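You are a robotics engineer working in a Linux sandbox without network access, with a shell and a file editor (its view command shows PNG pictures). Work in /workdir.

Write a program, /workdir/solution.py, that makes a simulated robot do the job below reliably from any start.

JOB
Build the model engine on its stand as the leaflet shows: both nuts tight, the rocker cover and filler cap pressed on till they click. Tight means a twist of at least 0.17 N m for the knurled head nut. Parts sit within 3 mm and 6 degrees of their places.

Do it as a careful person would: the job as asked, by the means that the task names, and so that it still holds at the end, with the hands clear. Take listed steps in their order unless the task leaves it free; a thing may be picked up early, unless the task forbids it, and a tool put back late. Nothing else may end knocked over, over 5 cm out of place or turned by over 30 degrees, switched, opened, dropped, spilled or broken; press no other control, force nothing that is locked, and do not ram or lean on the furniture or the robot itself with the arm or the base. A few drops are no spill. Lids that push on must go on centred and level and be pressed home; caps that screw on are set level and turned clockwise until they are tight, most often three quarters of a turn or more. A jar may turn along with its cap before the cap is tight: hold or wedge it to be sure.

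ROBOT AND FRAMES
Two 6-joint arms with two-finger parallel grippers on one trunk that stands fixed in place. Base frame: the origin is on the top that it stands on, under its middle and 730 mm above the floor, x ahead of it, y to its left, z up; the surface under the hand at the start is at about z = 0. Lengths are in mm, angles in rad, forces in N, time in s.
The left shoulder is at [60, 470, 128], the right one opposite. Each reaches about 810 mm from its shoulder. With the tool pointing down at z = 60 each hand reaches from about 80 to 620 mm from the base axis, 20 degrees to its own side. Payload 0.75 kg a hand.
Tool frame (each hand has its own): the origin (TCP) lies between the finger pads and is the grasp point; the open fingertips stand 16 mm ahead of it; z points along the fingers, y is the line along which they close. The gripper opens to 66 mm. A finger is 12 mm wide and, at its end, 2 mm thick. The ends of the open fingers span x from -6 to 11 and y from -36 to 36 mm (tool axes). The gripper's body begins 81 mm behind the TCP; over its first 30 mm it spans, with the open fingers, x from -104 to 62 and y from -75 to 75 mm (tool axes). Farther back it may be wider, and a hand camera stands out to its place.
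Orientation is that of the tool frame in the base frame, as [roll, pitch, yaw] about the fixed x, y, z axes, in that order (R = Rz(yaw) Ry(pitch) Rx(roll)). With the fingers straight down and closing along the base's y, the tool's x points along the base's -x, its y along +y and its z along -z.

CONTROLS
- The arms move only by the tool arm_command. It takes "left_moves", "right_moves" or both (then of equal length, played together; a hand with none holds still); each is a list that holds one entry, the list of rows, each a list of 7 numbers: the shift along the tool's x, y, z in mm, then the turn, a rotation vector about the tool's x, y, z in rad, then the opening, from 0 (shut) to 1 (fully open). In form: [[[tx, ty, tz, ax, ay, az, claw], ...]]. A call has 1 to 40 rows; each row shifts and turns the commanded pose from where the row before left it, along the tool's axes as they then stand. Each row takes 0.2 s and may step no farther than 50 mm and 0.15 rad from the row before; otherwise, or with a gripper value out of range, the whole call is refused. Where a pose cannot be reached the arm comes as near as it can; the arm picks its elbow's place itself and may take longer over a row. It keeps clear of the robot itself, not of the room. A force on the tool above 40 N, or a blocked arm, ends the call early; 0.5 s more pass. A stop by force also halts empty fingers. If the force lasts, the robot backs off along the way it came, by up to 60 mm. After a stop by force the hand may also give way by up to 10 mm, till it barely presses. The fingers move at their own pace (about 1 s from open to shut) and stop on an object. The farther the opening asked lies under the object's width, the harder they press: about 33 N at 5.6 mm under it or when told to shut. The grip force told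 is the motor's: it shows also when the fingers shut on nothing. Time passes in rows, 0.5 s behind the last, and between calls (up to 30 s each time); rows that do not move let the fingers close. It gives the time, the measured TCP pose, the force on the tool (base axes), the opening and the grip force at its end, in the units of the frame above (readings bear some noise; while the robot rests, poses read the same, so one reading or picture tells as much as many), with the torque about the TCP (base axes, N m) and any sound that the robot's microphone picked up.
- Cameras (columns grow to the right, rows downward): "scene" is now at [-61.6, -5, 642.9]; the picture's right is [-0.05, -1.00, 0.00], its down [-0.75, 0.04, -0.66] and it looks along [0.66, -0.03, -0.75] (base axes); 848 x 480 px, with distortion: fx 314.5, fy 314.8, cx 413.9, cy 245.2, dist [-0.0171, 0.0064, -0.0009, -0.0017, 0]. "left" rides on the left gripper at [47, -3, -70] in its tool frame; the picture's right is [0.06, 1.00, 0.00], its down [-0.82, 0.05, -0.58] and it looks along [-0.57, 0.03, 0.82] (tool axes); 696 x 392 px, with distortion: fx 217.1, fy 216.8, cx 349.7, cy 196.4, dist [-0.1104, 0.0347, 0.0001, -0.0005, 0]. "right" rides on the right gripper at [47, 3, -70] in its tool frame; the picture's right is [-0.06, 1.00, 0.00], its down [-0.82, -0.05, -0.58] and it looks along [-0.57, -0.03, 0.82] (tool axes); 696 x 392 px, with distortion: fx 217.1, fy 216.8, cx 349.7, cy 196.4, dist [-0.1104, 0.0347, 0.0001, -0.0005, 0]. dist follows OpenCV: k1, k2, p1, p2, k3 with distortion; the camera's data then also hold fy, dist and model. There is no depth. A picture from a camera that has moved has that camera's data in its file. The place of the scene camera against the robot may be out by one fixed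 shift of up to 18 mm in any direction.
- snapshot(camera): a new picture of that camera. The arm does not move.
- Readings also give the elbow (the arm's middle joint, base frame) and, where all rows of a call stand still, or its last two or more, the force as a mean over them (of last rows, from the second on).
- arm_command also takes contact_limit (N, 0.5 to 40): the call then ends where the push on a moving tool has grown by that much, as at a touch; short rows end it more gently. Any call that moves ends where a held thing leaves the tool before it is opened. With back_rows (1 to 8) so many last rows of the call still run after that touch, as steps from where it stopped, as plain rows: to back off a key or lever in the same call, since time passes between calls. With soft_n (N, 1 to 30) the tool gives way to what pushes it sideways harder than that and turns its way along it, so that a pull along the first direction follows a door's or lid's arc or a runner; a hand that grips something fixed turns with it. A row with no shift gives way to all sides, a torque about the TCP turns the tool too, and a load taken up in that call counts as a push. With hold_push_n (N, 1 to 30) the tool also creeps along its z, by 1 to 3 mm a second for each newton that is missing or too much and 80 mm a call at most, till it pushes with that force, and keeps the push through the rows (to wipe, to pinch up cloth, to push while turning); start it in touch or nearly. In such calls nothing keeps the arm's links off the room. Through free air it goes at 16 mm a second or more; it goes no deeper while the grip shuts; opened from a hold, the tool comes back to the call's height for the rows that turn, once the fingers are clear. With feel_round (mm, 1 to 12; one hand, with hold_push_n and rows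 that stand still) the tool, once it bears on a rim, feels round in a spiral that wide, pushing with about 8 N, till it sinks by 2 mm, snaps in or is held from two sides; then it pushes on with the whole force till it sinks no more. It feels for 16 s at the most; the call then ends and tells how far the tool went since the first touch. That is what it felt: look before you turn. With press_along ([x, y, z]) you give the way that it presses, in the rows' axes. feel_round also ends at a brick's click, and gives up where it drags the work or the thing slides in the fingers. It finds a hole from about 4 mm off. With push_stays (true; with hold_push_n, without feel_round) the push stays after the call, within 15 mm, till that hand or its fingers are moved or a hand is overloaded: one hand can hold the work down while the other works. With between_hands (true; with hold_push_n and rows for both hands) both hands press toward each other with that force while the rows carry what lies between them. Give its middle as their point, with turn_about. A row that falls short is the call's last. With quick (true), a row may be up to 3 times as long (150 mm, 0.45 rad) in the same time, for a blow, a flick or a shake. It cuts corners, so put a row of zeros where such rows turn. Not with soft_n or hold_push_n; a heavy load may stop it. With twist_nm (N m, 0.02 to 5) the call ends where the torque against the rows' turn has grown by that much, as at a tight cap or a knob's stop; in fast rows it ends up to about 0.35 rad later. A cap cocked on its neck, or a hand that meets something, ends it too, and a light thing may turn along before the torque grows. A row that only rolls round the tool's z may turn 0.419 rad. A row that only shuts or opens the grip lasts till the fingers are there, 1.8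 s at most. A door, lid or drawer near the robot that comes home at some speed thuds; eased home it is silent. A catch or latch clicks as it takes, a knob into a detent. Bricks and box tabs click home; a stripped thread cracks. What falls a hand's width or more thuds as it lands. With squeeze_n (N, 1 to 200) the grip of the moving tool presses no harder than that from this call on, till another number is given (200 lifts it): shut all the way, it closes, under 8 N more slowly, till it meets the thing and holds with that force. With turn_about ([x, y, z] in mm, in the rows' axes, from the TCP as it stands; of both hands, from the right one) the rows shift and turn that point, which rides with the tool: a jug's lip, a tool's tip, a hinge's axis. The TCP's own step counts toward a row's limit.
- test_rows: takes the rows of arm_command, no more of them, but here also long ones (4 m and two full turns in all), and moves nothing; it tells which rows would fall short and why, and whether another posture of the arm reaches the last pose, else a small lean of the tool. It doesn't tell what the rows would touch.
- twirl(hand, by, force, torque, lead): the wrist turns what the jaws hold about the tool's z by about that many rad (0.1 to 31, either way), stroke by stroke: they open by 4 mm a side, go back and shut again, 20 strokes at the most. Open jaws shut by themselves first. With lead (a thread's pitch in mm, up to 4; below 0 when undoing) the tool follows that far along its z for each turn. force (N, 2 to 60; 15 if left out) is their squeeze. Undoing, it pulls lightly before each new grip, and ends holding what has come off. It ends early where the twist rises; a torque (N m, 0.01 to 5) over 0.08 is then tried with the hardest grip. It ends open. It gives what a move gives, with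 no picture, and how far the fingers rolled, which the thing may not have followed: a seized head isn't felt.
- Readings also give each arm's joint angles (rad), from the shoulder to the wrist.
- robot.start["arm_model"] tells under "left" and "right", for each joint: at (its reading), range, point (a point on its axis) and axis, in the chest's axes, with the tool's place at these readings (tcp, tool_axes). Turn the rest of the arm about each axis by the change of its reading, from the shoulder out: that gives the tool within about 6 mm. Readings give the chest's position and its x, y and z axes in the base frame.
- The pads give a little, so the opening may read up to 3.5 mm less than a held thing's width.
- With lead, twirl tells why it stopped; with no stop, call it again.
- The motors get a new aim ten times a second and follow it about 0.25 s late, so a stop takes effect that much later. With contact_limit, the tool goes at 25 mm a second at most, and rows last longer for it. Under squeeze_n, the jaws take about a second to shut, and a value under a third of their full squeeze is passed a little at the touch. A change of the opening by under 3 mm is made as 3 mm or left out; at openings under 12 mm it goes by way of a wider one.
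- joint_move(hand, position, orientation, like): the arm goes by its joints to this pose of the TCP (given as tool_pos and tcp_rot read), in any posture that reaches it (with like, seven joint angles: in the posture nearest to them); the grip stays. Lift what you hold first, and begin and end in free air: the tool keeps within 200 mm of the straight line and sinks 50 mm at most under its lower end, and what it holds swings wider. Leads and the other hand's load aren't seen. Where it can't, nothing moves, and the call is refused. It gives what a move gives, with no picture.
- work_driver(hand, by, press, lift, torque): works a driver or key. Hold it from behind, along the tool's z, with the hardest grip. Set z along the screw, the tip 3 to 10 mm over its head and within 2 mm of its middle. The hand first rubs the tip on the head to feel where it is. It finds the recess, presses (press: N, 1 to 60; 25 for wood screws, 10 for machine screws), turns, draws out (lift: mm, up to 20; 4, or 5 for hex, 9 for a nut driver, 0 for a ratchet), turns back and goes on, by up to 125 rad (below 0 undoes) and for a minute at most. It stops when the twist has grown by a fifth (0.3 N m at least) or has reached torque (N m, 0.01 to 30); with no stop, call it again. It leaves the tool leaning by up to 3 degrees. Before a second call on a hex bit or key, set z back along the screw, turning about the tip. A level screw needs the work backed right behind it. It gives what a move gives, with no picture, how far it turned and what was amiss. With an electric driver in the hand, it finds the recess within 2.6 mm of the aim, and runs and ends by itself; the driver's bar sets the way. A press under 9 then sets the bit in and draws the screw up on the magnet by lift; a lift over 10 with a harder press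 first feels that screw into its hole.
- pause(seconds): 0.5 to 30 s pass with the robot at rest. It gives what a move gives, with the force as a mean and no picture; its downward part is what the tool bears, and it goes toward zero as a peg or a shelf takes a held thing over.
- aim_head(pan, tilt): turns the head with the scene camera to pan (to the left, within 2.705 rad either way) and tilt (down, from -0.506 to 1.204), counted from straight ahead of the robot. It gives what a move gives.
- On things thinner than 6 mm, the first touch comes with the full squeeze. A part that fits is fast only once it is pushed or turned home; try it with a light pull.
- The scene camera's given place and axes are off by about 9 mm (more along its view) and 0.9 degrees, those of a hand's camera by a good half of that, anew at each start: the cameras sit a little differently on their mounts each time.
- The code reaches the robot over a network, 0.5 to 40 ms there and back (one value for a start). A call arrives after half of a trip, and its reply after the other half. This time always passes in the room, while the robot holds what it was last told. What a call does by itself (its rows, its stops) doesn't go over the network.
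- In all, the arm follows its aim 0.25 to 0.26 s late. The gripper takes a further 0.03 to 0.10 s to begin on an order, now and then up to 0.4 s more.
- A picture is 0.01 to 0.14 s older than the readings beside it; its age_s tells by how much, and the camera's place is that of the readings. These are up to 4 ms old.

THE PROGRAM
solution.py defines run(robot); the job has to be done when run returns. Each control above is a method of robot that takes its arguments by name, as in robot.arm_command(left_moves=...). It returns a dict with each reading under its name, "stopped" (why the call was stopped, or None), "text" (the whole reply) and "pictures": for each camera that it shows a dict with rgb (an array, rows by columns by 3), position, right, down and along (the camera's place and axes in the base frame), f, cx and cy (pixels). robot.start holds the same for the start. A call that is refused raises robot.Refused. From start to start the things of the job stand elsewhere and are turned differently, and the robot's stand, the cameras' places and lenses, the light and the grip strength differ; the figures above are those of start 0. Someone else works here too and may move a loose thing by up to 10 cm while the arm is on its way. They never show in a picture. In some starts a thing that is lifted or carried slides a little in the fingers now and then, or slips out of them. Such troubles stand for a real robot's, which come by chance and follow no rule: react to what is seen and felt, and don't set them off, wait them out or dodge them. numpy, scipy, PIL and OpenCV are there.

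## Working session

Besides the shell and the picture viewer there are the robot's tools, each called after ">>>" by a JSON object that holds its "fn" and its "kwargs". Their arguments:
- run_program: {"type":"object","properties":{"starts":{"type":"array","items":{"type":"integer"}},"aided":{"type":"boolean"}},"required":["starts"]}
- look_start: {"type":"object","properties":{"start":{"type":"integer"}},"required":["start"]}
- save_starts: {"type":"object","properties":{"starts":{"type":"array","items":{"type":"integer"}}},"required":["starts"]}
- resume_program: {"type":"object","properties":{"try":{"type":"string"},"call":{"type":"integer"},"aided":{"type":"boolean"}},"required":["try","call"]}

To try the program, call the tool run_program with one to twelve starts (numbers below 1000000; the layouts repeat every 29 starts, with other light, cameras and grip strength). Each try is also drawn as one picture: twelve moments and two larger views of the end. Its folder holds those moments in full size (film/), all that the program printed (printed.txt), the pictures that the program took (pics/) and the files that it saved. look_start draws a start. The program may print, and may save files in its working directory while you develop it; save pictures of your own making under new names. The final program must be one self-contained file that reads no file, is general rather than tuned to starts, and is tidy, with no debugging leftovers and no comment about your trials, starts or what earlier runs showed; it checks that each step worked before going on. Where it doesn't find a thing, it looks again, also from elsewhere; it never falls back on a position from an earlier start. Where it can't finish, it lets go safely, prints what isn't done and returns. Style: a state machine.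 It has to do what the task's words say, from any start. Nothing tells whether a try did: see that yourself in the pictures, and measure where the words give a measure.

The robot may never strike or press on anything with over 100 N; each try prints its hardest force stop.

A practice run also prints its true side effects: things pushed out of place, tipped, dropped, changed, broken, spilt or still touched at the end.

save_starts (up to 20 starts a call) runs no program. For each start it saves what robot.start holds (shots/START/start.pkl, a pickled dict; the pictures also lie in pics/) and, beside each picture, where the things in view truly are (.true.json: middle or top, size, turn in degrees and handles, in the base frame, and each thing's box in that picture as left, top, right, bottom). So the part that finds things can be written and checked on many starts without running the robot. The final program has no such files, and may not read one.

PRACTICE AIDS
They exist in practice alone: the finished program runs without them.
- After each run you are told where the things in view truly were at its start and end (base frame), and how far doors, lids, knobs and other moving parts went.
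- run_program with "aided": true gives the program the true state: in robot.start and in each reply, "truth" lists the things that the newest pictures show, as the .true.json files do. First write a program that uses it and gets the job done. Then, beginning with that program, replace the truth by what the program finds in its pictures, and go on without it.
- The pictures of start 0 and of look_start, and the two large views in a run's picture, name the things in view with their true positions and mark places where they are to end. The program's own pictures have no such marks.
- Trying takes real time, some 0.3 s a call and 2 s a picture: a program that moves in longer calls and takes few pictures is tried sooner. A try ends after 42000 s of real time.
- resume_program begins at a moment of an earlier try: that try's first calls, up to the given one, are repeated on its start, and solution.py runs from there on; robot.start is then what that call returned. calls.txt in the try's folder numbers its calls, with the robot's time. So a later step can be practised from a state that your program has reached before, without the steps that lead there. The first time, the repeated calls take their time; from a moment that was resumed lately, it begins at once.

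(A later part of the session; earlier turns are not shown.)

```bash
cd /workdir; cat src/g_arm.py src/h_world.py src/i_finding.py
```

```text
from f_picture import *
# ----------------------------------------------------------------------------
# One arm: moving it in spite of friction, and what it feels
# ----------------------------------------------------------------------------


def camera_pose(data):
    axes = Rotation.from_matrix(np.array([data['right'], data['down'], data['along']]).T).as_matrix()
    return pose(data['position'], axes)


class Stopped(Exception):
    """A move ended early, or did not get where it should."""


class Arm:
    STIFFNESS = np.array([45, 265, 227, 80, 75, 12]) * 1e3
    BAND, BAND_PER_LEVER = np.array([3, 4, 7, 3, 1.5, 4.5]) / 1e3, np.array([0, 6, 0, 0, 0, 0]) / 1e3
    DROOP_PER_LEVER = np.array([0, -11, -11, 0, 0, 0]) / 1e3
    WRIST_REACH, ELBOW_ASIDE = 601.0, 545.0

    def __init__(self, robot, side, belief):
        start = robot.start
        self.robot, self.side = robot, side
        self.linkage = Linkage(start['arm_model'][side], np.array(start['chest position']))
        self.tool = TrueTool(belief, self.linkage)
        self.read(start)
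        self.camera = Frame(belief, self.tool, inverse(self.reading) @ camera_pose(start['pictures'][side]),
                            spread((3, 3, 7), 0.35))
        self.aim, self.aim_known = self.motors, False
        self.bias = np.zeros(6)
        self.opening = WIDEST

    def read(self, reply):
        self.reply = reply
        self.reading = pose(reply[self.side + '_tool_pos'],
                            Rotation.from_euler('xyz', reply[self.side + '_tcp_rot']).as_matrix())
        self.motors = self.linkage.angles(self.reading)
        self.tool.moved_to(self.motors)
        self.width = reply[self.side + '_width']
        self.force = np.array(reply[self.side + '_wrist_force'])

    def strain(self, world):
        """How near a pose lies to the arm's limits: 0 when easy, over 1 when out of reach."""
        q = self.tool.motors_for(world)
        stretch = length(apply(world, -self.linkage.links[2] * Z) - self.linkage.shoulder)
        elbow = self.linkage.shoulder[1] + self.linkage.links[0] * np.sin(q[1]) * np.sin(q[0])
        room = ((self.WRIST_REACH - stretch) / 25, (self.ELBOW_ASIDE + elbow) / 30, (2.75 - q[2]) / 0.3,
                (2.0 - abs(q[3])) / 0.5, (2.15 - q[4]) / 0.05, (q[4] - 0.2) / 0.3, (2.95 - abs(q[5])) / 0.4)
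        return max(0.0, 1 - min(room))

    def friction(self, q):
        """The middle and half the width of the band in which the aim may lead a joint without moving it."""
        levers = self.linkage.levers(q)
        return self.bias + self.DROOP_PER_LEVER * levers, self.BAND + self.BAND_PER_LEVER * np.abs(levers)

    def take_aim(self, aim):
        """Sets the aim outright, after a control that has moved it by itself."""
        tool = self.linkage.tool(aim)
        try:
            self.read(self.robot.joint_move(hand=self.side, position=tool[:3, 3].tolist(),
                                            orientation=Rotation.from_matrix(tool[:3, :3]).as_euler('xyz').tolist()))
            self.aim, self.aim_known = aim, not self.reply['stopped']
        except self.robot.Refused:
            self.aim_known = False
        if not self.aim_known:
            self.aim = self.motors

    def send(self, aims, still=0, **how):
        """Plays motor aims as rows, and tells why they were stopped."""
        rows, claw = [], float(np.clip(self.opening / WIDEST, 0, 1))
        for aim in aims:
            a, b = self.linkage.tool(self.aim), self.linkage.tool(aim)
            step = twist_of(inverse(a) @ b)
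            count = int(max(length(step[:3]) / 48, length(step[3:]) / 0.145)) + 1
            way = [blend(a, b, i / count) for i in range(count + 1)]
            rows += [twist_of(inverse(c) @ d).tolist() + [claw] for c, d in zip(way, way[1:])]
            self.aim = aim
        rows += [[0.0] * 6 + [claw]] * still
        for first in range(0, len(rows), 40):
            self.read(self.robot.arm_command(**{self.side + '_moves': [rows[first:first + 40]]}, **how))
            if self.reply['stopped']:
                self.aim, self.aim_known = self.motors, False
                break
        return self.reply['stopped']

    def aims_for(self, way):
        """Aims that lead each joint along a way of motor angles by as much as its friction takes."""
        if not self.aim_known:
            self.take_aim(self.motors + self.friction(self.motors)[0])
        lead, last, aims = 0, self.motors, []
        for q in way:
            middle, band = self.friction(q)
            lead, last = np.clip(lead + (q - last) / 0.0015, -1, 1), q
            aims.append(q + middle + lead * band)
        return aims

    def follow(self, way, still=0):
        """Moves through free air, and learns from where the joints come to rest."""
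        before = way[-2] if len(way) > 1 else self.motors
        stopped = self.send(self.aims_for(way), still)
        if stopped or length(self.linkage.tool(way[-1])[:3, 3] - self.reading[:3, 3]) > 30:
            self.aim, self.aim_known = self.motors, False
            raise Stopped(stopped or 'the arm fell short')
        middle, band = self.friction(self.motors)
        lead = self.aim - self.motors - middle
        moved = np.abs(way[-1] - before) > 0.002
        self.bias += np.where(moved, 0.6 * (lead - band * np.sign(way[-1] - before)), lead - np.clip(lead, -band, band))
        self.bias = np.clip(self.bias, -0.025, 0.025)

    def straight_way(self, goal, stride):
        here = self.tool.world
        step = twist_of(inverse(here) @ goal)
        count = int(max(length(step[:3]) / stride, length(step[3:]) / 0.1) * 1.5) + 1
        return [self.tool.motors_for(blend(here, goal, s))
                for s in np.sin(np.linspace(0, np.pi / 2, count + 1)[1:]) ** 2]

    def go(self, goal, stride=25.0, still=0):
        self.follow(self.straight_way(goal, stride), still)

    def lead_for(self, force, point=NIL):
        """How far the aims must lead the joints to press with a force at a point of the tool."""
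        force = self.reading[:3, :3].T @ force
        return self.linkage.jacobian(self.motors).T @ np.r_[force, np.cross(point, force)] / self.STIFFNESS

    def jaws(self, opening, squeeze=200):
        self.opening = opening
        self.send([], still=1, squeeze_n=squeeze)
from g_arm import *
# ----------------------------------------------------------------------------
# The world: where the parts are believed to be, kept up to date by looking
# ----------------------------------------------------------------------------


class Part(Frame):
    def __init__(self, belief, kind):
        super().__init__(belief)
        self.kind, self.shape, self.name = kind, kind.shape, kind.name
        self.found = False
        self.seat = None


class View:
    """A picture with the camera that took it."""

    def __init__(self, world, camera, data):
        self.world, self.camera, self.picture = world, camera, Picture(data)
        self.fits = {}
        into = inverse(camera.world)
        for arm in world.arms:
            tool = into @ arm.tool.world
            pieces = [apply(tool, finger_points(arm.width, side)) for side in (-1, 1)]
            if arm.camera is not camera:
                pieces += [apply(tool, corners) for corners in PALM.pieces()]
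                joints = apply(into, arm.linkage.chain(arm.motors)[1])
                pieces += [(joints[i:i + 2, None] + lattice(*[(-28, 28)] * 3)).reshape(-1, 3) for i in (1, 2)]
            for corners in pieces:
                self.picture.paint(self.picture.blocked, corners, 4)

    def others(self, part):
        into = inverse(self.camera.world)
        return [(other.shape, into @ other.world, 1.0) for other in self.world.present() if other is not part]

    def match(self, part, leeway=None):
        """Fits a part where it is believed to be, with more leeway if it may have moved."""
        belief = self.world.belief
        relative, slope = belief.between(self.camera, part)
        doubt = slope @ belief.cover @ slope.T + (0 if leeway is None else np.diag(leeway ** 2))
        fit = self.fits[part] = best_fit(self.picture, part.shape, relative, doubt, self.others(part))
        return fit

    def track(self, part, leeway=None, need=0.4):
        """Takes in where a part shows, and tells whether it did."""
        fit, moved = self.match(part), False
        if leeway is not None and fit.count >= Fit.FEWEST and (fit.share < 0.7 or fit.surprise > 4):
            loose = self.match(part, leeway)
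            if loose.share > (1.0 if fit.surprise > 4.5 else 1.15) * fit.share:
                fit, moved = loose, True
        self.fits[part] = fit
        fit.good = bool(fit.share > need + 0.1 * (fit.surprise > 4.5))
        if not fit.good:
            return False
        belief = self.world.belief
        if moved:
            part.loosen(leeway)
        if fit.surprise > 4.5:
            belief.cover[part.slots, part.slots] += np.outer(fit.shift, fit.shift) / 4
            self.camera.loosen(spread(0.05, 0.03))
            self.camera.parent.relax()
        belief.update(belief.between(self.camera, part)[1], fit.weight, fit.pull)
        return True


class World:
    def __init__(self, robot):
        self.robot, self.belief = robot, Belief()
        self.arms = [Arm(robot, side, self.belief) for side in ('left', 'right')]
        self.scene, self.whites = Frame(self.belief), {}
        self.board, self.stand = Part(self.belief, BOARD), Part(self.belief, STAND)
        self.parts = [Part(self.belief, kind) for kind in KINDS for _ in kind.seats]
        for arm in self.arms:
            self.check_mount(arm, robot.start['pictures'][arm.side])

    def present(self):
        return [part for part in [self.stand] + self.parts if part.found]

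    def named(self, name):
        return next(part for part in [self.stand] + self.parts if part.name == name)

    def check_mount(self, arm, data):
        """Learns how a hand camera really sits from where its own fingers show."""
        relative, slope = self.belief.between(arm.camera, arm.tool)
        fit = best_fit(Picture(data), fingers_shape(arm.width), relative, slope @ self.belief.cover @ slope.T, ())
        if fit.share > 0.6:
            self.belief.update(slope, fit.weight, fit.pull)
        return fit.share > 0.6

    def view(self, arm=None):
        name = arm.side if arm else 'scene'
        return View(self, arm.camera if arm else self.scene, self.robot.snapshot(camera=name)['pictures'][name])

    def floor_at(self, place):
        return BOARD_TOP * (np.abs(apply(inverse(self.board.world), place)[..., :2]) < BOARD_HALF).all(-1)

    def edge_near(self, place):
        """The way out over the board's nearest edge, and how far beyond it a place lies."""
        local = apply(inverse(self.board.world), place)[:2]
        beyond = np.abs(local) - BOARD_HALF
        return self.board.world[:3, beyond.argmax()] * np.sign(local[beyond.argmax()]), beyond.max()
from h_world import *
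# ----------------------------------------------------------------------------
# Finding the board and the parts without knowing where they are
# ----------------------------------------------------------------------------

GASKET_RISERS = 9.0
BOARD_GRID = lattice(np.arange(-150, 151, 10), np.arange(-370, 371, 10), [BOARD_TOP])


def on_level(view, pixels, height):
    """Where the rays through some pixels meet a level plane."""
    eye = view.camera.world
    rays = view.picture.rays(np.asarray(pixels, float)) @ eye[:3, :3].T
    return eye[:3, 3] + rays * ((height - eye[2, 3]) / np.minimum(rays[:, 2], -0.01))[:, None]


def find_board(view):
    """The board is the grey rectangle that has the green table all round it."""
    picture, board = view.picture, view.world.board
    into = inverse(view.camera.world)
    xs, ys = np.arange(60, 680, 4), np.arange(-600, 560, 4)
    colour = sample(picture.rgb, picture.project(apply(into, lattice(xs, ys, [BOARD_TOP]))).reshape(len(xs), -1, 2))
    green = colour @ np.float32([-0.5, 1, -0.5]) / (colour.sum(2) + 20)
    green = np.clip(green, *np.percentile(green, (25, 75)))
    best = []
    for turn in np.arange(-12, 13) * DEG:
        cells = apply(spin(-turn), lattice(np.arange(-220, 221, 4), np.arange(-420, 421, 4), [0]))
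        outside = (np.abs(cells[:, :2]) - BOARD_HALF).max(1).reshape(111, -1)
        pattern = np.sign(outside) * (np.abs(outside) < 22)
        pattern -= np.abs(pattern) * pattern.sum() / np.abs(pattern).sum()
        _, score, _, (j, i) = cv2.minMaxLoc(cv2.matchTemplate(green.astype('f4'), pattern.astype('f4'), cv2.TM_CCORR))
        best.append((score, turn, xs[i] + 220, ys[j] + 420))
    _, turn, x, y = max(best)
    return enter(view, board, pose((x, y, 0)) @ spin(turn), spread((40, 40, 0.1), (0.01, 0.01, 3)))


def enter(view, part, seen, sigma):
    """Puts a part into the belief at the pose where a picture shows it."""
    world = view.world
    part.put(GROUND, seen, sigma)
    relative, slope = world.belief.between(view.camera, part)
    doubt = np.diag(np.minimum(np.hypot(sigma, spread(1, 1)), spread(4, 8)) ** 2)
    if view.camera is world.scene:
        doubt = doubt + adjoint(inverse(relative)) @ world.belief.doubt(GROUND, view.camera) @ adjoint(inverse(relative)).T
    fit = view.fits[part] = Fit(view.picture, part.shape, relative, doubt, relative, view.others(part), (5, 4, 3, 2, 1.5))
    part.found = bool(fit.share > 0.3)
    if part.found:
        world.belief.update(slope, fit.weight, fit.pull)
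    return part.found


@dataclass
class Sighting:
    merit: float
    kind: Kind
    world: np.ndarray
    sigma: np.ndarray


class Finder:
    """Explains what stands out in a picture, and belongs to no known part, as missing parts."""

    def __init__(self, view, reach):
        self.view, self.world, self.picture = view, view.world, view.picture
        picture, board = self.picture, self.world.board.world
        self.into = inverse(view.camera.world)
        grid = apply(self.into @ board, BOARD_GRID)
        grid = grid[picture.shows(grid)]
        if len(grid) > 150:
            self.world.whites[view.camera] = np.median(sample(picture.rgb, picture.project(grid)[None])[0], 0) + 1
        self.white = self.world.whites.get(view.camera, np.full(3, 100.0))
        self.scale = picture.focal[0] / (1.15 * view.camera.world[2, 3])
        soft = (16 * np.sqrt(cv2.GaussianBlur(picture.rgb, (0, 0), 0.8))).clip(0, 255).astype(np.uint8)
        change = soft.astype(np.float32) - cv2.medianBlur(soft, 2 * round(35 * self.scale) + 1)
        shade = change.mean(2)
        self.contrast = np.hypot(shade, 2.5 * length(change - shade[..., None]))
        coarse = lattice(np.arange(2, picture.size[1], 4), np.arange(2, picture.size[0], 4))[:, ::-1]
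        ground = on_level(view, coarse, 15)
        near = ((np.abs(apply(inverse(board), ground)[:, :2] + (25, 0)) < BOARD_HALF + (85, 110)).all(1)
                & (length(ground - view.camera.world[:3, 3]) < reach))
        near = cv2.resize(near.reshape(picture.size[1] // 4, -1).astype(np.uint8), picture.size)
        self.known = picture.blocked | (1 - near)
        for corners in [apply(board, corners) for corners in FIXTURES.pieces()[:-1]] + ROBOT.pieces():
            picture.paint(self.known, apply(self.into, corners), 2)
        for edge in np.split(BOARD.shape.rows[:, :3], np.flatnonzero(np.diff(BOARD.shape.rows[:, 14])) + 1):
            for first in range(0, len(edge), 5):
                strip = edge[max(first - 1, 0):first + 5]
                picture.paint(self.known, apply(self.into @ board, np.vstack([strip, strip * (1, 1, 0)])), 2)
        for part in self.world.present():
            self.explain(part.shape, part.world)

    def explain(self, shape, world):
        for corners in shape.pieces():
            self.picture.paint(self.known, apply(self.into @ world, corners), round(2 + 3 * self.scale))

    def spots(self, size):
        """Pixels round which about so many mm stand out unexplained, the clearest first."""
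        odd = np.clip(self.contrast / 10 - 1.2, 0, 1) * (self.known == 0)
        odd, spots = cv2.GaussianBlur(odd, (0, 0), 0.3 * size * self.scale), []
        while len(spots) < 40 and odd.max() > 0.15:
            spots.append(cv2.minMaxLoc(odd)[3])
            cv2.circle(odd, spots[-1], round(size * self.scale), 0, -1)
        return spots

    def attitudes(self, kind, place):
        """The ways in which a part may rest near a place: axes, how firmly they are known, and how likely."""
        level, loose = spread((20, 20, 0.4), (0.2, 0.2, 8)), spread((20, 20, 3), (8, 8, 8))
        headings = [0] if kind.ways == ROUND else np.arange(0, 360 / kind.ways, 7.5) * DEG
        ways = [(rot(heading * Z), level, 1.0) for heading in headings]
        if kind.ways == ROUND:
            lying = spread((1.5, 20, 20), (12, 2, 0.1))
            ways += [(rot(heading * DEG * Z) @ rot(90 * DEG * Y), lying, 0.95) for heading in range(0, 360, 20)]
            ways += [(rot(np.pi * Y), level, 0.9)]
        out, beyond = self.world.edge_near(place)
        if abs(beyond) < kind.size + 8 and kind.height < 20 and kind.name != 'gasket':
            tilts = (12, 26, 40, 54) if kind.ways == ROUND else (8, 18)
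            ways += [(rot(tilt * DEG * np.cross(Z, out)) @ rot((bearing(out) + heading) * Z), loose, 0.93)
                     for tilt in tilts for heading in headings]
        return ways

    def rested(self, kind, axes, pixel):
        """The pose with these axes that rests on the board or the table, with its middle at a pixel."""
        bulk = (kind.shape.corners - kind.height / 2 * Z) @ axes.T
        height = BOARD_TOP / 2 - bulk[:, 2].min()
        for _ in range(2):
            middle = on_level(self.view, pixel, height)[0]
            slanted = 0.03 < abs(axes[2, 2]) < 0.998
            height = (self.world.floor_at(middle + bulk * slanted) - bulk[:, 2]).max()
            height += {'gasket': GASKET_RISERS - 0.5, 'stand': 4}.get(kind.name, 0)
        return pose(on_level(self.view, pixel, height)[0], axes) @ pose(-kind.height / 2 * Z)

    def tint_match(self, kind, relative):
        """How well the colours at a pose are those of a kind, from 0 to 1."""
        paints = kind.shape.paints
        points = apply(relative, paints[:, :3])
        shown = ((unit(points) * (paints[:, 3:6] @ relative[:3, :3].T)).sum(1) < -0.25) & self.picture.shows(points)
        if not shown.any():
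            return 0.7
        colour = sample(self.picture.rgb, self.picture.project(points[shown])[None])[0] / self.white + 0.01
        chroma, tint = colour / colour.sum(1)[:, None] - 1 / 3, paints[shown, 6:]
        alike = np.exp(-(length(unit(chroma) - unit(tint)) / 0.5) ** 2)
        alike *= np.clip(length(chroma) / (0.35 * length(tint) + 1e-9), 0, 1)
        alike = np.where(tint.any(1), alike, np.exp(-(length(chroma) / 0.08) ** 2))
        return np.maximum(alike, 0.7 * ((colour * self.white).min(1) > 200)).mean()

    def sight(self, kinds, pixel, size):
        """The best explanations of what shows round a pixel."""
        others, trials, sightings = self.view.others(None), [], []
        step = max(2.0, 2 * self.scale)
        shifts = lattice(*[np.arange(-1, 1.01, step / (size * self.scale)) * size * self.scale] * 2)
        shifts = shifts[length(shifts) <= 1.05 * size * self.scale]
        for kind in kinds:
            for axes, sigma, odds in self.attitudes(kind, on_level(self.view, pixel, 15)[0]):
                outline = Outline(self.picture, kind.shape, self.into @ self.rested(kind, axes, pixel), ())
                if len(outline.points) >= 30:
                    pick = np.unique(np.linspace(0, len(outline.points) - 1, 60).astype(int))
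                    scores = outline.scores(outline.pixels[pick] + shifts[:, None], pick, round(step / 2))
                    trials.append((scores.max() * odds, kind, axes, sigma, odds, pixel + shifts[scores.argmax()]))
        trials.sort(key=lambda trial: -trial[0])
        for kind in kinds:
            for score, _, axes, sigma, odds, middle in [trial for trial in trials if trial[1] is kind][:4]:
                if score < max(0.6 * trials[0][0], 0.15):
                    break
                guess = self.into @ self.rested(kind, axes, middle)
                doubt = np.diag(np.minimum(np.hypot(sigma, spread(2, 0.7)), spread(5, 10)) ** 2)
                fit = Fit(self.picture, kind.shape, guess, doubt, guess, others, (4, 3, 3, 2, 1.5))
                if fit.share:
                    whole = fit.count / max(len(Outline(self.picture, kind.shape, fit.relative, ()).points), fit.count)
                    merit = fit.share * odds * np.sqrt(self.tint_match(kind, fit.relative) * whole)
                    middle = self.picture.project(apply(fit.relative, kind.height / 2 * Z))
                    turn = rotvec(axes.T @ (self.view.camera.world @ fit.relative)[:3, :3]) * (sigma[3:] > 3 * DEG)
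                    sightings.append(Sighting(merit, kind, self.rested(kind, axes @ rot(turn), middle), sigma))
                    sightings[-1].info = (score, fit.share, self.tint_match(kind, fit.relative), whole)
        return sorted(sightings, key=lambda sighting: -sighting.merit)
```

```bash
cd /workdir; cat src/j_plan.py dev/harness.py dev/mech.py dev/col.py dev/t_small.py dev/x_col.py dev/x_nut.py
```

```text
from i_finding import *
# ----------------------------------------------------------------------------
# Planning: room for the hand, grasps, and ways through the air
# ----------------------------------------------------------------------------

PALM_POINTS = PALM.filling(14)


def hand_points(width):
    return np.vstack([finger_points(width, -1, 3), finger_points(width, 1, 3), PALM_POINTS])


class Relief:
    """The height of everything on the table, in cells of 1 mm, widened by several margins."""

    CORNER, CELLS = np.array([-60.0, -700.0]), (780, 1400)
    MARGINS = (1, 3, 7, 14)

    def __init__(self, world, without=()):
        board = world.board.world
        pieces = [apply(board, lattice((-160, 160), (-380, 380), [BOARD_TOP]))]
        pieces += [apply(board, corners) for corners in FIXTURES.pieces()] + ROBOT.pieces()
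        pieces += [apply(part.world, corners) for part in world.present() if part not in without
                   for corners in part.shape.pieces()]
        heights = np.zeros(self.CELLS, np.uint8)
        for corners in sorted(pieces, key=lambda corners: corners[:, 2].max()):
            hull = cv2.convexHull((corners[:, 1::-1] - self.CORNER[::-1]).round().astype(np.int32))
            cv2.fillConvexPoly(heights, hull, round(corners[:, 2].max()))
        self.maps = [cv2.dilate(heights, cv2.getStructuringElement(cv2.MORPH_ELLIPSE, (2 * m + 1,) * 2))
                     for m in self.MARGINS]

    def heights(self, points, level):
        cells = np.clip((points[..., :2] - self.CORNER + 0.5).astype(int), 0, np.array(self.CELLS) - 1)
        return self.maps[level][cells[..., 0], cells[..., 1]]

    def room(self, points, shyness=1.0):
        """The widest margin that the points keep; shyness is the share of it that they need below them too."""
        for level in reversed(range(len(self.MARGINS))):
            if (points[..., 2] - shyness * self.MARGINS[level] > self.heights(points, level) - 0.6).all():
                return self.MARGINS[level]
        return 0


@dataclass
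class Grasp:
    tool: np.ndarray    # the tool's pose in the part's frame
    width: float
    lean: float

    @property
    def wide(self):
        return min(self.width + 14, WIDEST)


def grasps_of(kind, leans):
    for turn, width, x, z in kind.grips:
        for lean in np.multiply(leans, DEG):
            depth = (z - kind.lowest - 5 * abs(np.sin(lean))) / np.cos(lean)
            pinch = (0.0 if kind.name == 'nut' and not lean else 2.5, 0, TIP - depth)
            yield Grasp(spin(turn * DEG) @ pose((x, 0, z), DOWN @ rot(lean * Y)) @ inverse(pose(pinch)), width, lean)


def alike(kind):
    return [spin(2 * np.pi * i / kind.ways) for i in range(kind.ways)]


def awkwardness(arm, relief, tool, rise, points):
    """A cost for working at a pose and coming to it from above; infinite where that can't be done."""
    strain = max(arm.strain(tool), arm.strain(pose(rise * Z) @ tool))
    if strain > 1:
        return np.inf
    room = relief.room(apply(tool, points) + 3 * Z, np.clip((TIP - points[:, 2] - 8) / 40, 0, 1))
    return 2 * strain ** 2 + 3 / room + 0.1 * abs(arm.tool.motors_for(tool)[5]) if room else np.inf


def lifted(arm, tool, height):
    """The pose raised to a height, and drawn in towards the shoulder as far as it takes to reach it."""
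    tool = pose(max(height - tool[2, 3], 0) * Z) @ tool
    wrist = apply(tool, -arm.linkage.links[2] * Z) - arm.linkage.shoulder
    beyond = length(wrist[:2]) - np.sqrt(max((arm.WRIST_REACH - 0.5) ** 2 - wrist[2] ** 2, 0))
    return pose(-max(beyond, 0) * unit(wrist * (1, 1, 0))) @ tool


def air_way(arm, relief, goal, points):
    """Motor angles that go up as far as needed, across and down to the goal."""
    here, best = arm.tool.world, None
    for height in np.arange(min(here[2, 3], goal[2, 3]), 330, 25):
        up, over = lifted(arm, here, height), lifted(arm, goal, height)
        shares = np.linspace(0, 1, 6)
        rise = [arm.tool.motors_for(blend(here, up, s)) for s in shares]
        fall = [arm.tool.motors_for(blend(over, goal, s)) for s in shares]
        way = np.vstack([rise[:-1], np.linspace(rise[-1], fall[0], 50), fall[1:]])
        tools = np.array([arm.tool.world_at(q) for q in way])
        rooms = [relief.room(apply(tool, points)) for tool in tools[5:-5]]
        cost = np.mean(1 / (np.array(rooms) + 0.01)) + height / 5000
        if best is None or cost < best[0]:
            best = cost, way, tools
        if min(rooms) == relief.MARGINS[-1]:
            break
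    _, way, tools = best
    steps = np.array([twist_of(inverse(a) @ b) for a, b in zip(tools, tools[1:])])
    rows = np.r_[0, np.cumsum(np.maximum(length(steps[:, :3]) / 40, length(steps[:, 3:]) / 0.13) + 1e-6)]
    ticks = np.arange(int(rows[-1]) + 3)
    ticks = np.cumsum(np.minimum(np.minimum(ticks + 1, ticks[::-1] + 0.4), 2.4))
    return np.array([np.interp(ticks / ticks[-1] * rows[-1], rows, q) for q in way.T]).T


def viewpoint(world, relief, place, arms, turns=(0, -50, 50, -100, 100)):
    """An arm and a pose from which its camera sees a place from close by."""
    options, points = [], hand_points(WIDEST)
    for arm in arms:
        for turn, lean, height in lattice(turns, (0, 20), (85, 120, 170)):
            axes = rot(bearing(place - arm.linkage.shoulder) * Z) @ rot(-lean * DEG * Y) @ rot(turn * DEG * Z) @ DOWN
            tool = lifted(arm, pose(place, axes) @ pose((0.45 * height, 0, -height)), 0)
            cost = awkwardness(arm, relief, tool, 0, points + 20 * Z) + abs(turn - turns[0]) / 300
            options.append((cost + length((tool @ arm.camera.local)[:3, 3] - place) / 50 + lean / 60, arm, tool))
    return min(options, key=lambda option: option[0])
import sys,pickle,time,os,traceback,glob
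import numpy as np
sys.path[:0]=['/workdir/src']
import h_world as hw
np.set_printoptions(suppress=True,linewidth=220,precision=1)
class Rec:
    def __init__(s,robot,n=0):
        s._r=robot;s.Refused=robot.Refused;s.n=n;s.calls=[];s.views=[];s.truth=robot.start.get('truth') or [];s.start={k:v for k,v in robot.start.items() if k!='truth'};s.clock=robot.start.get('clock',0);s.t0=time.time()
    def __getattr__(s,name):
        if name.startswith('_'): raise AttributeError(name)
        def f(**k):
            s.n+=1;t0=time.time()
            try: r=dict(getattr(s._r,name)(**k))
            except s.Refused as e: print(f'  [{s.n}] REFUSED',name,e);raise
            t=r.pop('truth',None)
            if t and name=='snapshot': s.truth=t
            s.clock=r.get('clock',s.clock);s.calls.append((s.n,name,k,{a:b for a,b in r.items() if a!='pictures'},t,time.time()-t0))
            extra={a:b for a,b in r.items() if not a.startswith(('left','right','chest','head','clock','text','pictures','stopped','stops so','taken'))}
            if r.get('stopped') or extra: print(f'  [{s.n}] {name}',r.get('stopped'),extra)
            return r
        return f
    def __reduce__(s): return (current,())
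REC=[None]
def current(): return REC[0]
_vi=hw.View.__init__
def vi(self,world,camera,data):
    _vi(self,world,camera,data);r=REC[0]
    if r is not None:
        flush();r.last=(r.n,'scene' if camera is world.scene else [a.side for a in world.arms if a.camera is camera][0],self)
def flush():
    r=REC[0];l=r.__dict__.pop('last',None)
    if l: r.views.append((l[0],l[1],[(p.name,f.outline.pixels.astype('f4'),getattr(f,'hits',None),f.share,f.surprise,f.relative,getattr(f,'good',None)) for p,f in l[2].fits.items() if f.count>=14],l[2].camera.world))
hw.View.__init__=vi
def fits(v): return ' '.join(f'{p.name[-6:]}:{f.count},{f.share:.2f},{f.surprise:.1f}'+('' if getattr(f,'good',1) else '!') for p,f in v.fits.items() if f.count>=14)
def checkpoint(obj): os.makedirs('ck',exist_ok=True);pickle.dump(obj,open(f'ck/{REC[0].n}.pkl','wb'))
def main(robot,body,resume=None):
    sys.stdout=open('log.txt','w',buffering=1);r=REC[0]=Rec(robot,resume[1] if resume else 0)
    try: body(r,pickle.load(open(f'/workdir/runs/{resume[0]}/ck/{resume[1]}.pkl','rb')) if resume else None)
    except Exception: traceback.print_exc(file=sys.stdout);print('CRASH',file=sys.__stdout__)
    flush();pickle.dump((r.calls,r.views),open('rec.pkl','wb'));print('END',r.n,r.clock,round(time.time()-r.t0),round(time.process_time()))
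from harness import *
from j_plan import *
import harness
PARK={'left':pose((270,380,230),DOWN),'right':pose((300,-400,230),DOWN)}
MOVED=spread((25,25,1),(1,1,8))
def tname(n):
    for k in KINDS[::-1]+[STAND]:
        if (k.name in n and not(k.name=='head' and ('gasket' in n or 'nut' in n))): return k.name
def tpose(t):
    k=tname(t['name']);c=t['centre'];T=pose([c[0],c[1],t['foot_top_z'][0]],rot(t['yaw']*DEG*Z))
    return T@pose(8*X) if k=='stand' else T@pose(-3.5*Y) if k=='head' else T
class Mech:
    def __init__(s,robot):
        s.robot=robot;s.w=w=World(robot);s.i=0
        for a in w.arms: a.take_aim(a.linkage.angles(PARK[a.side]))
        robot.aim_head(pan=0,tilt=1.0);d=robot.snapshot(camera='scene')['pictures']['scene'];w.scene.put(GROUND,camera_pose(d),spread((7,7,11),.7))
        for t in robot.truth:
            k=tname(t['name'])
            if not k: continue
            p=next(p for p in [w.stand]+w.parts if p.name==k and not p.found);p.put(GROUND,tpose(t),spread((2,2,.4),(.2,.2,1.5)));p.found=True
        g=w.named('gasket').world;w.board.put(GROUND,pose(g[:3,3]*(1,1,0),g[:3,:3])@spin(90*DEG)@pose((-30,-212,0)),spread((3,3,.1),(.01,.01,1)))
        v=View(w,w.scene,d)
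        for p in [w.stand,w.named('block'),w.named('head'),w.named('gasket'),w.named('rocker cover'),w.board]: v.track(p)
        print(fits(v))
        for a,near in zip(w.arms,('block','head')):
            for p,yaw,lean,h in((w.named(near),-70,0,150),(w.named(near),60,0,130),(w.stand,100,25,190),(w.stand,0,20,190),(w.stand,-100,25,190)):
                d=(p.world[:3,3]-a.linkage.shoulder)*(1,1,0);R=rot(bearing(d)*Z)@rot(-lean*DEG*Y)@rot(yaw*DEG*Z)@DOWN
                T=lifted(a,pose(p.world[:3,3]*(1,1,0)+h*Z-unit(d)*h*np.tan(lean*DEG)*.7,R),0)
                s.fly(a,T);v=s.look(a,(p,MOVED),tag='cal')
                if not yaw: w.check_mount(a,robot.snapshot(camera=a.side)['pictures'][a.side])
            print(a.tool.errors[:2]/DEG,a.camera.local[:3,3]);s.fly(a,PARK[a.side])
    def look(s,arm,*focus,tag=''):
        w=s.w;v=w.view(arm)
        for p,lee in focus: v.track(p,lee)
        for p in w.present():
            if p not in v.fits and p.kind.ways<3 and not isinstance(p.parent,TrueTool) and (arm is None or length((inverse(arm.camera.world)@p.world)[:3,3])<300): v.track(p,None,.5)
        print(f'  [{s.robot.n}] {tag} look',fits(v));return v
    def truth(s,p):
        c=apply(p.world,Z*p.kind.height/2);ts=[t for t in s.robot.truth if tname(t['name'])==p.name]
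        if ts: t=min(ts,key=lambda t:length(t['centre']-c));return f"true {t['centre']} {t['foot_top_z']} y{t['yaw']} T{t['tilt']} | me {apply(p.world,(-8*(p.name=='stand'),3.5*(p.name=='head'),0)) } y{bearing(p.world[:3,0])/DEG:.1f} T{tilt_of(p.world)/DEG:.1f}"
    def fly(s,arm,goal,held=None):
        pts=hand_points(arm.opening if held is None else arm.width)
        if held: pts=np.vstack([pts,apply(held.local,held.shape.filling(10))])
        arm.follow(air_way(arm,Relief(s.w,[held]),goal,pts),1)
    def plan(s,part,seat):
        w=s.w;relief=Relief(w,[part]);k=part.kind;best=(np.inf,)
        low=pose(Z*{'piston':22,'gasket':5}.get(k.name,0))@seat
        for arm in w.arms:
            for g in grasps_of(k,(0,) if k.name=='nut' else (0,10,-10,20,-20,30,-30)):
                p1,p2=hand_points(g.wide if k.name!='head' else 33),hand_points(g.width+7)
                a=min(((awkwardness(arm,relief,part.world@t@g.tool,60,p1),i) for i,t in enumerate(alike(k))))
                if a[0]==np.inf: continue
                b=min(((awkwardness(arm,relief,low@t@g.tool,k.depth+12-(low-seat)[2,3],p2)+(k.name=='nut')*.3*abs(arm.tool.motors_for(low@t@g.tool)[5]),i) for i,t in enumerate(alike(k))))
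                c=a[0]+b[0]+abs(g.lean)*3
                if c<best[0]: best=(c,arm,g,alike(k)[a[1]],alike(k)[b[1]])
        print('plan',k.name,best[0],*((best[1].side,best[2].lean/DEG) if best[1:] else ()));return best[1:] or [None]*4
    def pick(s,arm,part,g,t):
        w=s.w;k=part.kind;arm.opening=g.wide if k.name!='head' else 33
        goal0=part.world@t@g.tool
        def goal():
            T=part.world@t@g.tool
            return T if k.ways<3 else part.world@t@spin(rotvec(goal0[:3,:3]@T[:3,:3].T)[2])@g.tool
        up=k.height-k.lowest
        s.fly(arm,pose((up+45)*Z)@goal());s.look(arm,(part,MOVED),tag='over')
        arm.go(pose((up+8)*Z)@goal(),still=1);s.look(arm,(part,MOVED),tag='near');print('   miss',twist_of(inverse(goal())@arm.tool.world)*(1,1,1,57,57,57))
        arm.go(pose(3*Z)@goal(),12,1);s.look(arm,(part,spread(2,1)),tag='at');print('   miss',twist_of(inverse(goal())@arm.tool.world)*(1,1,1,57,57,57))
        arm.go(goal());print('   miss',twist_of(inverse(goal())@arm.tool.world)*(1,1,1,57,57,57),arm.force)
        if length((goal()-arm.tool.world)[:2,3])>.7: arm.trim(goal(),12*Z)
        ideal=inverse(goal())@part.world;print('   miss',twist_of(inverse(goal())@arm.tool.world)*(1,1,1,57,57,57),arm.force)
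        arm.jaws(0,12 if k.name=='gasket' else 200);print('   width',arm.width,arm.reply[arm.side+'_finger_force'],s.robot.clock)
        part.hand_to(arm.tool);about=inverse(part.local)@pose(12*Z);part.loosen(spread((.7,1.5,.5),(1,1,1.5)),about);part.pin(arm.tool,ideal,spread((50,.2,50),(1,90,.4)),about)
        s.ideal=ideal;s.about=about
        s.look(arm,(part,spread(2,4)),tag='shut');s.inhand(arm,part)
        arm.go(pose(35*Z)@arm.tool.world,12,1);part.loosen(spread((.3,.05,.3),(.2,1,.1)),about);s.look(arm,(part,spread(3,6)),tag='lifted');s.inhand(arm,part)
    def inhand(s,arm,part): print('   inhand',twist_of(inverse(s.ideal@s.about)@part.local@s.about)*(1,1,1,57,57,57),arm.width,arm.force,s.truth(part))
    def place(s,arm,part,host,at,g,t):
        w=s.w;k=part.kind
        turn=t@g.tool@s.ideal
        def seat(h):
            T=host.world@pose(at)@turn@pose(h*Z)
            return T@spin(rotvec(T[:3,:3].T@part.world[:3,:3])[2]) if k.ways>2 and s.there else T
        tool=lambda h:seat(h)@inverse(part.local);s.there=False
        def miss():
            m=inverse(host.world@pose(at))@part.world;return np.r_[m[:3,3],host.world[:3,:3].T@rotvec(part.world[:3,:3]@seat(0)[:3,:3].T)/DEG]
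        def look(tag):
            part.loosen(spread((.15,.03,.15),(.1,.4,.05)),s.about);s.look(arm,(part,spread(3,6)),(host,spread((3,3,.3),(.2,.2,2))),tag=tag)
        s.fly(arm,lifted(arm,tool(k.depth+12),tool(k.depth+30)[2,3]),part);s.there=True;look('hover');s.inhand(arm,part)
        if k.name in('block','head','gasket'):
            for side in(-1,1):
                T=lifted(arm,pose(side*55*host.world[:3,1])@tool(k.depth+22),0);arm.go(T,still=1);look('side')
            arm.go(lifted(arm,tool(k.depth+22),0))
        arm.go(tool(k.depth+9),10,1);look('9');print('   miss',miss())
        if k.name in('block','head','gasket'): s.look(None,(part,None),tag='scene');print('   miss',miss())
        arm.go(tool(k.depth+3),5,1);look('3');print('   miss',miss(),s.truth(part))
        for i in range(5):
            m=miss()
            if length(m[:2])+abs(m[5])*(k.ways<3)<.4: break
            arm.trim(pose((seat(m[2])-part.world)[:3,3])@part.world@spin(-m[5]*DEG)@inverse(part.local),part.local[:3,3]);print('   trim',miss())
        checkpoint(s)
        def down(h,stride=4):
            m=miss();arm.send(arm.aims_for(arm.straight_way(pose((h-m[2])*host.world[:3,2])@arm.tool.world,stride)),2);print(f'   [{s.robot.n}] down to {h:.1f}',miss(),arm.force)
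        down(k.depth-5)
        if miss()[2]>k.depth-2.5: down(k.depth-7)
        look('entered');print(s.truth(part))
        if miss()[2]>k.depth-2.5 and k.name!='nut':
            arm.send([],3,hold_push_n=8,feel_round=3,press_along=(arm.tool.world[:3,:3].T@-Z).tolist());arm.aim_known=False;print('   feel',miss(),arm.force);look('felt');print(s.truth(part))
        rest={'piston':22,'gasket':5}.get(k.name,0)
        for i in range(6):
            before=miss()[2];down(max(rest-1.5,before-20),8)
            if before-miss()[2]<1 or miss()[2]<rest+.7: break
        look('down');s.inhand(arm,part)
        if k.name in('rocker cover','filler cap','exhaust stack','air cleaner','oil filter','radiator'):
            a0=arm.aim
            for f in (8,16,28) if k.name in('rocker cover','filler cap') else (8,):
                arm.send([a0+arm.lead_for(-f*Z*x,part.local[:3,3]) for x in(.7,1)],2);print('   press',f,miss(),arm.force)
            arm.send([a0]);look('pressed');s.inhand(arm,part)
        if k.name=='nut':
            for i in range(8):
                checkpoint(s);r=s.robot.twirl(hand=arm.side,by=3,force=20,torque=.22,lead=1.0);arm.read(r);arm.aim_known=False;arm.opening=arm.width;print(r['text']);print('   twirl',r['clock'],arm.motors,miss(),arm.force,arm.width);s.look(arm);print(s.truth(part),s.truth(w.stand))
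                if r['stopped']: break
        part.hand_to(host);arm.jaws(g.width+8);part.loosen(spread((.5,.5,.5),1));part.local=part.local@pose(-rest*Z);part.loosen(spread((0,0,rest/4),0))
        arm.go(lifted(arm,arm.tool.world,arm.tool.world[2,3]+45),12,1);s.look(arm,(w.stand,spread((3,3,.3),(.2,.2,2))),(part,spread(3,4)),tag='done');print('   DONE',k.name,miss(),s.truth(part),'\n   stand',s.truth(w.stand),s.robot.clock)
    def run(s,last=99):
        w=s.w;steps=[(k,at) for k in KINDS for at in k.seats]
        while s.i<min(last,len(steps)):
            checkpoint(s);print(f'=== step {s.i} at call {s.robot.n}')
            k,at=steps[s.i];s.i+=1;host=w.named(k.host);part=next((p for p in w.parts if p.kind.name==k.name and p.found and p.seat is None),None)
            if part is None: continue
            arm,g,t0,t1=s.plan(part,host.world@pose(at))
            if arm is None: continue
            for o in w.arms:
                if o is not arm and length((o.tool.world-PARK[o.side])[:3,3])>40: s.fly(o,PARK[o.side])
            s.pick(arm,part,g,t0);s.place(arm,part,host,at,g,t1);part.seat=at
def body(robot,s,last=99):
    if s:
        for p in s.w.parts: p.kind=KIND[p.name];p.shape=p.kind.shape
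        s.w.stand.shape=STAND.shape
    (s or Mech(robot)).run(last)
import sys;sys.path[:0]=['/workdir/dev','/workdir/src']
from mech import *
from runs import Run
from plot import grid
DIRS=[os.path.basename(d) for d in sorted(glob.glob('/workdir/runs/016_*'),key=lambda d:int(d.split('start')[1]))]
def load(r):
    R=Run(r);s,shots=pickle.load(open(R.d+'/col.pkl','rb'));w=s.w
    for p in w.parts: p.kind=KIND[p.name];p.shape=p.kind.shape
    w.whites={};w.stand.kind=STAND;w.stand.shape=STAND.shape;w.board.kind=BOARD;w.board.shape=BOARD.shape
    return R,w,shots
def shots_of(r):
    R,w,shots=load(r)
    for n,side,motors,place in shots:
        for a,m in zip(w.arms,motors): a.motors=m;a.tool.moved_to(m)
        arm=[a for a in w.arms if a.side==side][0];ts=R.by[n][4];t=min(ts,key=lambda t:length(np.array(t['centre'])-place))
        yield R,w,n,arm,place,t,ts
def crop(pic,uv,half,z):
    im=cv2.warpAffine(np.ascontiguousarray(pic['rgb'][...,::-1]),np.array([[z,0,(half-uv[0])*z],[0,z,(half-uv[1])*z]],float),(int(2*half*z),)*2,flags=cv2.INTER_CUBIC);return im
if __name__=='__main__':
    ims=[];plain={}
    for r in DIRS:
        for R,w,n,arm,place,t,ts in shots_of(r):
            d=R.pic(n);uv=Picture(d).project(apply(inverse(arm.camera.world),t['centre']));im=cv2.rotate(crop(d,uv,40,2),cv2.ROTATE_180);cv2.putText(im,f"{r[9:]}/{n} T{t['tilt']}",(2,12),0,.4,(0,255,255))
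            if t['tilt']>3: ims.append(im)
            else: plain.setdefault(t['name'],[]).append(im)
    grid(ims[::2]+[i for k,v in plain.items() if 'cover' not in k for i in v[::max(1,len(v)//4)][:4]],8)
from col import *
np.set_printoptions(precision=2)
SM=[k for k in KINDS if k.ways==ROUND or k.name=='rocker cover'];N=0;t0=time.time();M={};F=[]
for r in [d for d in DIRS if len(sys.argv)<2 or d[9:] in sys.argv[1:]]:
    for R,w,n,arm,place,t,ts in shots_of(r):
        for p in w.parts:
            if p.kind in SM: p.found=False
        v=View(w,arm.camera,R.pic(n));f=Finder(v,240);spots=f.spots(20);k=tname(t['name']);allS=[]
        for sp in spots:
            S=f.sight(SM,np.array(sp,float),18);allS+=S
        c=lambda s:apply(s.world,s.kind.height/2*Z)
        near=sorted([s for s in allS if length(c(s)-t['centre'])<35],key=lambda s:-s.merit)
        ok=lambda s,t=t:s.kind.name==tname(t['name']) and abs(tilt_of(s.world)/DEG-t['tilt'])<12 and length(c(s)-t['centre'])<8
        d=lambda s:f"{s.kind.name[-6:]} T{tilt_of(s.world)/DEG:.0f} b{bearing(s.world[:3,2])/DEG:.0f} m{s.merit:.2f} {np.array(s.info)} e{length(c(s)-t['centre']):.1f}"
        good=[s for s in near if ok(s)];bad=[s for s in near if not ok(s) or (good and s.world[:3,2]@good[0].world[:3,2]<0)]
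        if good: M.setdefault(k,[]).append(good[0].merit)
        for s in allS:
            if s.merit>.35 and all(length(c(s)-u['centre'])>45 for u in ts): print('   ghost',r[9:],n,d(s))
        if not good or t['tilt']>3 or good[0].merit<.45 or (bad and bad[0].merit>good[0].merit-.08): print(r[9:],n,k[-6:],'T',t['tilt'],len(spots),'| ok',d(good[0]) if good else None,'| other',d(bad[0]) if bad else None,'' if good and near[0] is good[0] else '<<<<')
print(time.time()-t0,{k:np.percentile(v,(0,20,50)) for k,v in M.items()})
from mech import *
def body(robot,_):
    s=Mech(robot);w=s.w;rng=np.random.default_rng(int(robot.clock*10));checkpoint(s);s.look(None);shots=[]
    seen={}
    def note():
        for t in robot.truth:
            k=tname(t['name'])
            if k and k!='stand' and (KIND[k].ways>2 or k=='rocker cover') and not any(length(np.array(t['centre'])-c)<12 for c in seen): seen[tuple(t['centre'])]=t
    note();done=set();last=None
    while len(done)<len(seen):
        c=max((c for c in seen if c not in done),key=lambda c:c[1]);done.add(c)
        for turns in [(0,-50,50,-100,100)]+[(80,-80)]*(seen[c]['tilt']>3):
            place=np.r_[c[:2]+rng.normal(0,6,2),15];cost,arm,T=viewpoint(w,Relief(w),place,w.arms,turns)
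            if last and last is not arm: s.fly(last,PARK[last.side])
            last=arm;s.fly(arm,T);s.look(arm,tag=f"{seen[c]['name']} {cost:.1f}");shots.append((robot.n,arm.side,[a.motors for a in w.arms],place));note()
    pickle.dump((s,shots),open('col.pkl','wb'))
from mech import *
def body(robot,s):
    w=s.w;arm=w.arms[1];part=[p for p in w.parts if p.parent is arm.tool][0];at=KIND['nut'].seats[1];host=w.stand
    def st(tag):
        m=inverse(host.world@pose(at))@arm.tool.world;r=arm.reply
        print(f'[{robot.n}] {tag}',apply(m,12*Z),m[:2,2]/DEG,'q5 %.3f lead %.0f'%(arm.motors[5],1e3*(arm.aim[5]-arm.motors[5])),'F',arm.force,'M',r['right_moment'],'w',arm.width,r['right_finger_force'],r['clock'])
        return m
    def roll(by,step=.4,**k):
        n=int(abs(by)/step-1e-6)+1;arm.read(robot.arm_command(right_moves=[[[0,0,0,0,0,by/n,arm.opening/66]]*n],**k));arm.aim=arm.aim+by*np.eye(6)[5]
        if arm.reply['stopped']: st('stop');arm.take_aim(arm.motors+arm.friction(arm.motors)[0]);return True
    def tr(): s.look(arm,(w.stand,spread((3,3,.3),(.2,.2,2))));print('    ',s.truth(part)[:60],s.truth(w.stand))
    for i in range(8):
        arm.send(arm.aims_for(arm.straight_way(pose(-3*Z)@arm.tool.world,4)),1);st('down')
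        if arm.force[2]>6: break
    part.hand_to(host);tr();h=apply(inverse(host.world@pose(at))@arm.tool.world,12*Z)[2]
    for i in range(7):
        arm.jaws(31);roll(-2.7-arm.aim[5]);st('back')
        for j in range(3):
            m=inverse(host.world@pose(at))@arm.tool.world
            if length(apply(m,12*Z)[:2])<.8 and abs(apply(m,12*Z)[2]-h)<1.5: break
            goal=host.world@pose(at)@pose(h*Z,rot(swing(m[:3,2],-Z))@m[:3,:3])@pose(-12*Z);q=arm.tool.motors_for(goal)
            arm.follow([arm.tool.motors_for(pose(d*Z)@goal) for d in(10,10,5,2,0)]);st('centre')
        arm.jaws(0,8);st('shut');checkpoint(s)
        stop=roll(5.4,twist_nm=.07);st('fwd');tr();h=max(h-1,9)
        if stop: break
    arm.jaws(31);roll(-2-arm.aim[5]);arm.jaws(0);st('hard');tr()
    for i in range(40):
        roll(.04);st('tight')
        if i%4==3: tr()
    arm.jaws(31);tr()
```

```bash
cd /workdir; cat /tmp/bash_jobs.1000/ad5e81839c28/stdout | head -100; kill -- -$(cat /tmp/bash_jobs.1000/ad5e81839c28/pid); OMP_NUM_THREADS=1 timeout 400 python3 -u -m cProfile -s tottime dev/t_small.py 1 2>&1 | cut -c1-220 | head -60
```

```text
   ghost 1 31  stack T0 b0 m0.41 [0.42 0.48 0.75 1.  ] e58.3
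   ghost 1 31 piston T90 b-91 m0.38 [0.35 0.46 0.76 1.  ] e51.6
   ghost 1 31 piston T90 b-91 m0.37 [0.34 0.45 0.76 1.  ] e51.7
   ghost 1 31  stack T90 b-88 m0.60 [0.41 0.73 0.76 1.  ] e65.1
   ghost 1 31  stack T0 b0 m0.55 [0.56 0.64 0.77 0.94] e67.4
   ghost 1 31 piston T90 b-91 m0.38 [0.39 0.45 0.76 1.  ] e51.7
   ghost 1 31 piston T90 b-91 m0.37 [0.42 0.45 0.76 1.  ] e51.6
   ghost 1 31  stack T90 b97 m0.36 [0.46 0.43 0.75 1.  ] e61.9
1 31 piston T 90 11 | ok piston T90 b-87 m0.41 [0.51 0.47 0.84 1.  ] e7.9 | other  stack T90 b-3 m0.33 [0.46 0.41 0.74 1.  ] e33.8 
   ghost 1 33  stack T90 b-3 m0.45 [0.52 0.48 0.99 1.  ] e62.0
1 33 piston T 90 30 | ok piston T90 b93 m0.45 [0.33 0.49 0.91 1.  ] e1.7 | other piston T90 b92 m0.40 [0.35 0.45 0.87 0.98] e8.8 
   ghost 1 35 er cap T90 b-1 m0.57 [0.68 0.73 0.97 0.7 ] e62.3
   ghost 1 35 er cap T90 b-3 m0.57 [0.58 0.74 0.97 0.68] e62.4
   ghost 1 35 er cap T90 b176 m0.46 [0.54 0.62 0.96 0.62] e62.6
   ghost 1 35 er cap T90 b180 m0.43 [0.53 0.59 0.96 0.62] e62.5
   ghost 1 35 nut T90 b-179 m0.39 [0.41 0.45 0.82 1.  ] e87.6
1 35 piston T 90 27 | ok piston T90 b90 m0.51 [0.47 0.57 0.89 1.  ] e2.1 | other piston T90 b-89 m0.50 [0.63 0.56 0.89 1.  ] e5.4 
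   ghost 1 37 er cap T90 b-178 m0.50 [0.53 0.74 0.51 0.96] e71.6
   ghost 1 37 er cap T90 b89 m0.38 [0.43 0.52 0.72 0.82] e73.5
   ghost 1 37 er cap T90 b90 m0.37 [0.42 0.51 0.72 0.82] e73.4
1 37 piston T 90 22 | ok piston T90 b-95 m0.36 [0.58 0.49 0.61 1.  ] e4.8 | other  stack T90 b177 m0.29 [0.36 0.43 0.49 1.  ] e7.6 
1 39 piston T 0 11 | ok None | other None <<<<
   ghost 1 41 piston T90 b-91 m0.48 [0.31 0.58 0.81 0.94] e90.0
   ghost 1 41  stack T90 b-87 m0.41 [0.32 0.49 0.82 0.97] e87.8
   ghost 1 45 er cap T90 b-87 m0.40 [0.34 0.69 0.59 0.63] e79.0
   ghost 1 50 nut T90 b-134 m0.39 [0.32 0.49 0.7  1.  ] e111.0
   ghost 1 50  stack T90 b3 m0.38 [0.5  0.41 1.   0.97] e57.9
   ghost 1 50 nut T90 b-136 m0.37 [0.35 0.47 0.7  1.  ] e111.2
   ghost 1 52 piston T90 b104 m0.49 [0.48 0.52 0.99 1.  ] e87.7
   ghost 1 54 piston T90 b-89 m0.51 [0.23 0.67 0.7  0.94] e155.9
   ghost 1 54  stack T90 b-89 m0.43 [0.23 0.55 0.7  1.  ] e158.0
   ghost 1 54 piston T90 b91 m0.37 [0.23 0.5  0.66 0.91] e155.8
317.7455835342407 {'piston': array([0.36, 0.4 , 0.45]), 'oil filter': array([0.76, 0.76, 0.76]), 'rocker cover': array([0.9, 0.9, 0.9]), 'air cleaner': array([0.63, 0.63, 0.63]), 'nut': array([0.61, 0.63, 0.66]), 'exhaus
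         75709814 function calls (75520842 primitive calls) in 319.235 seconds

   Ordered by: internal time

   ncalls  tottime  percall  cumtime  percall filename:lineno(function)
   139407   25.767    0.000   25.767    0.000 {remap}
    46991   24.301    0.001   79.391    0.002 f_picture.py:102(scores)
   256244   19.883    0.000   19.883    0.000 {built-in method numpy._core._multiarray_umath.c_einsum}
  1848007   19.479    0.000   19.479    0.000 {Rodrigues}
   348099   17.236    0.000   45.197    0.000 d_linkage.py:17(chain)
      286   14.160    0.050  315.849    1.104 i_finding.py:146(sight)
  2606686   13.121    0.000   13.121    0.000 {method 'reduce' of 'numpy.ufunc' objects}
   102563   10.442    0.000   14.349    0.000 b_shape.py:112(hides)
   226565   10.024    0.000   21.039    0.000 f_picture.py:27(project)
   323250    9.367    0.000   28.851    0.000 numeric.py:1556(cross)
  1939513    6.650    0.000    9.988    0.000 numeric.py:1420(normalize_axis_tuple)
    61703    6.193    0.000   23.315    0.000 b_shape.py:101(edges)
   207156    5.978    0.000    7.654    0.000 _index_tricks_impl.py:344(__getitem__)
    60383    5.121    0.000   18.069    0.000 f_picture.py:11(contrast)
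   969750    5.040    0.000   17.303    0.000 numeric.py:1482(moveaxis)
   730962    4.974    0.000    9.878    0.000 _linalg.py:2623(norm)
    56339    4.427    0.000   97.468    0.002 i_finding.py:121(rested)
    67010    4.070    0.000   13.526    0.000 f_picture.py:40(shows)
  2281316    4.019    0.000    4.019    0.000 {built-in method numpy.asarray}
    75095    3.989    0.000   29.232    0.000 f_picture.py:94(place)
  3421564    3.885    0.000    3.885    0.000 {built-in method numpy.array}
   908192    3.792    0.000    5.022    0.000 _twodim_base_impl.py:176(eye)
```

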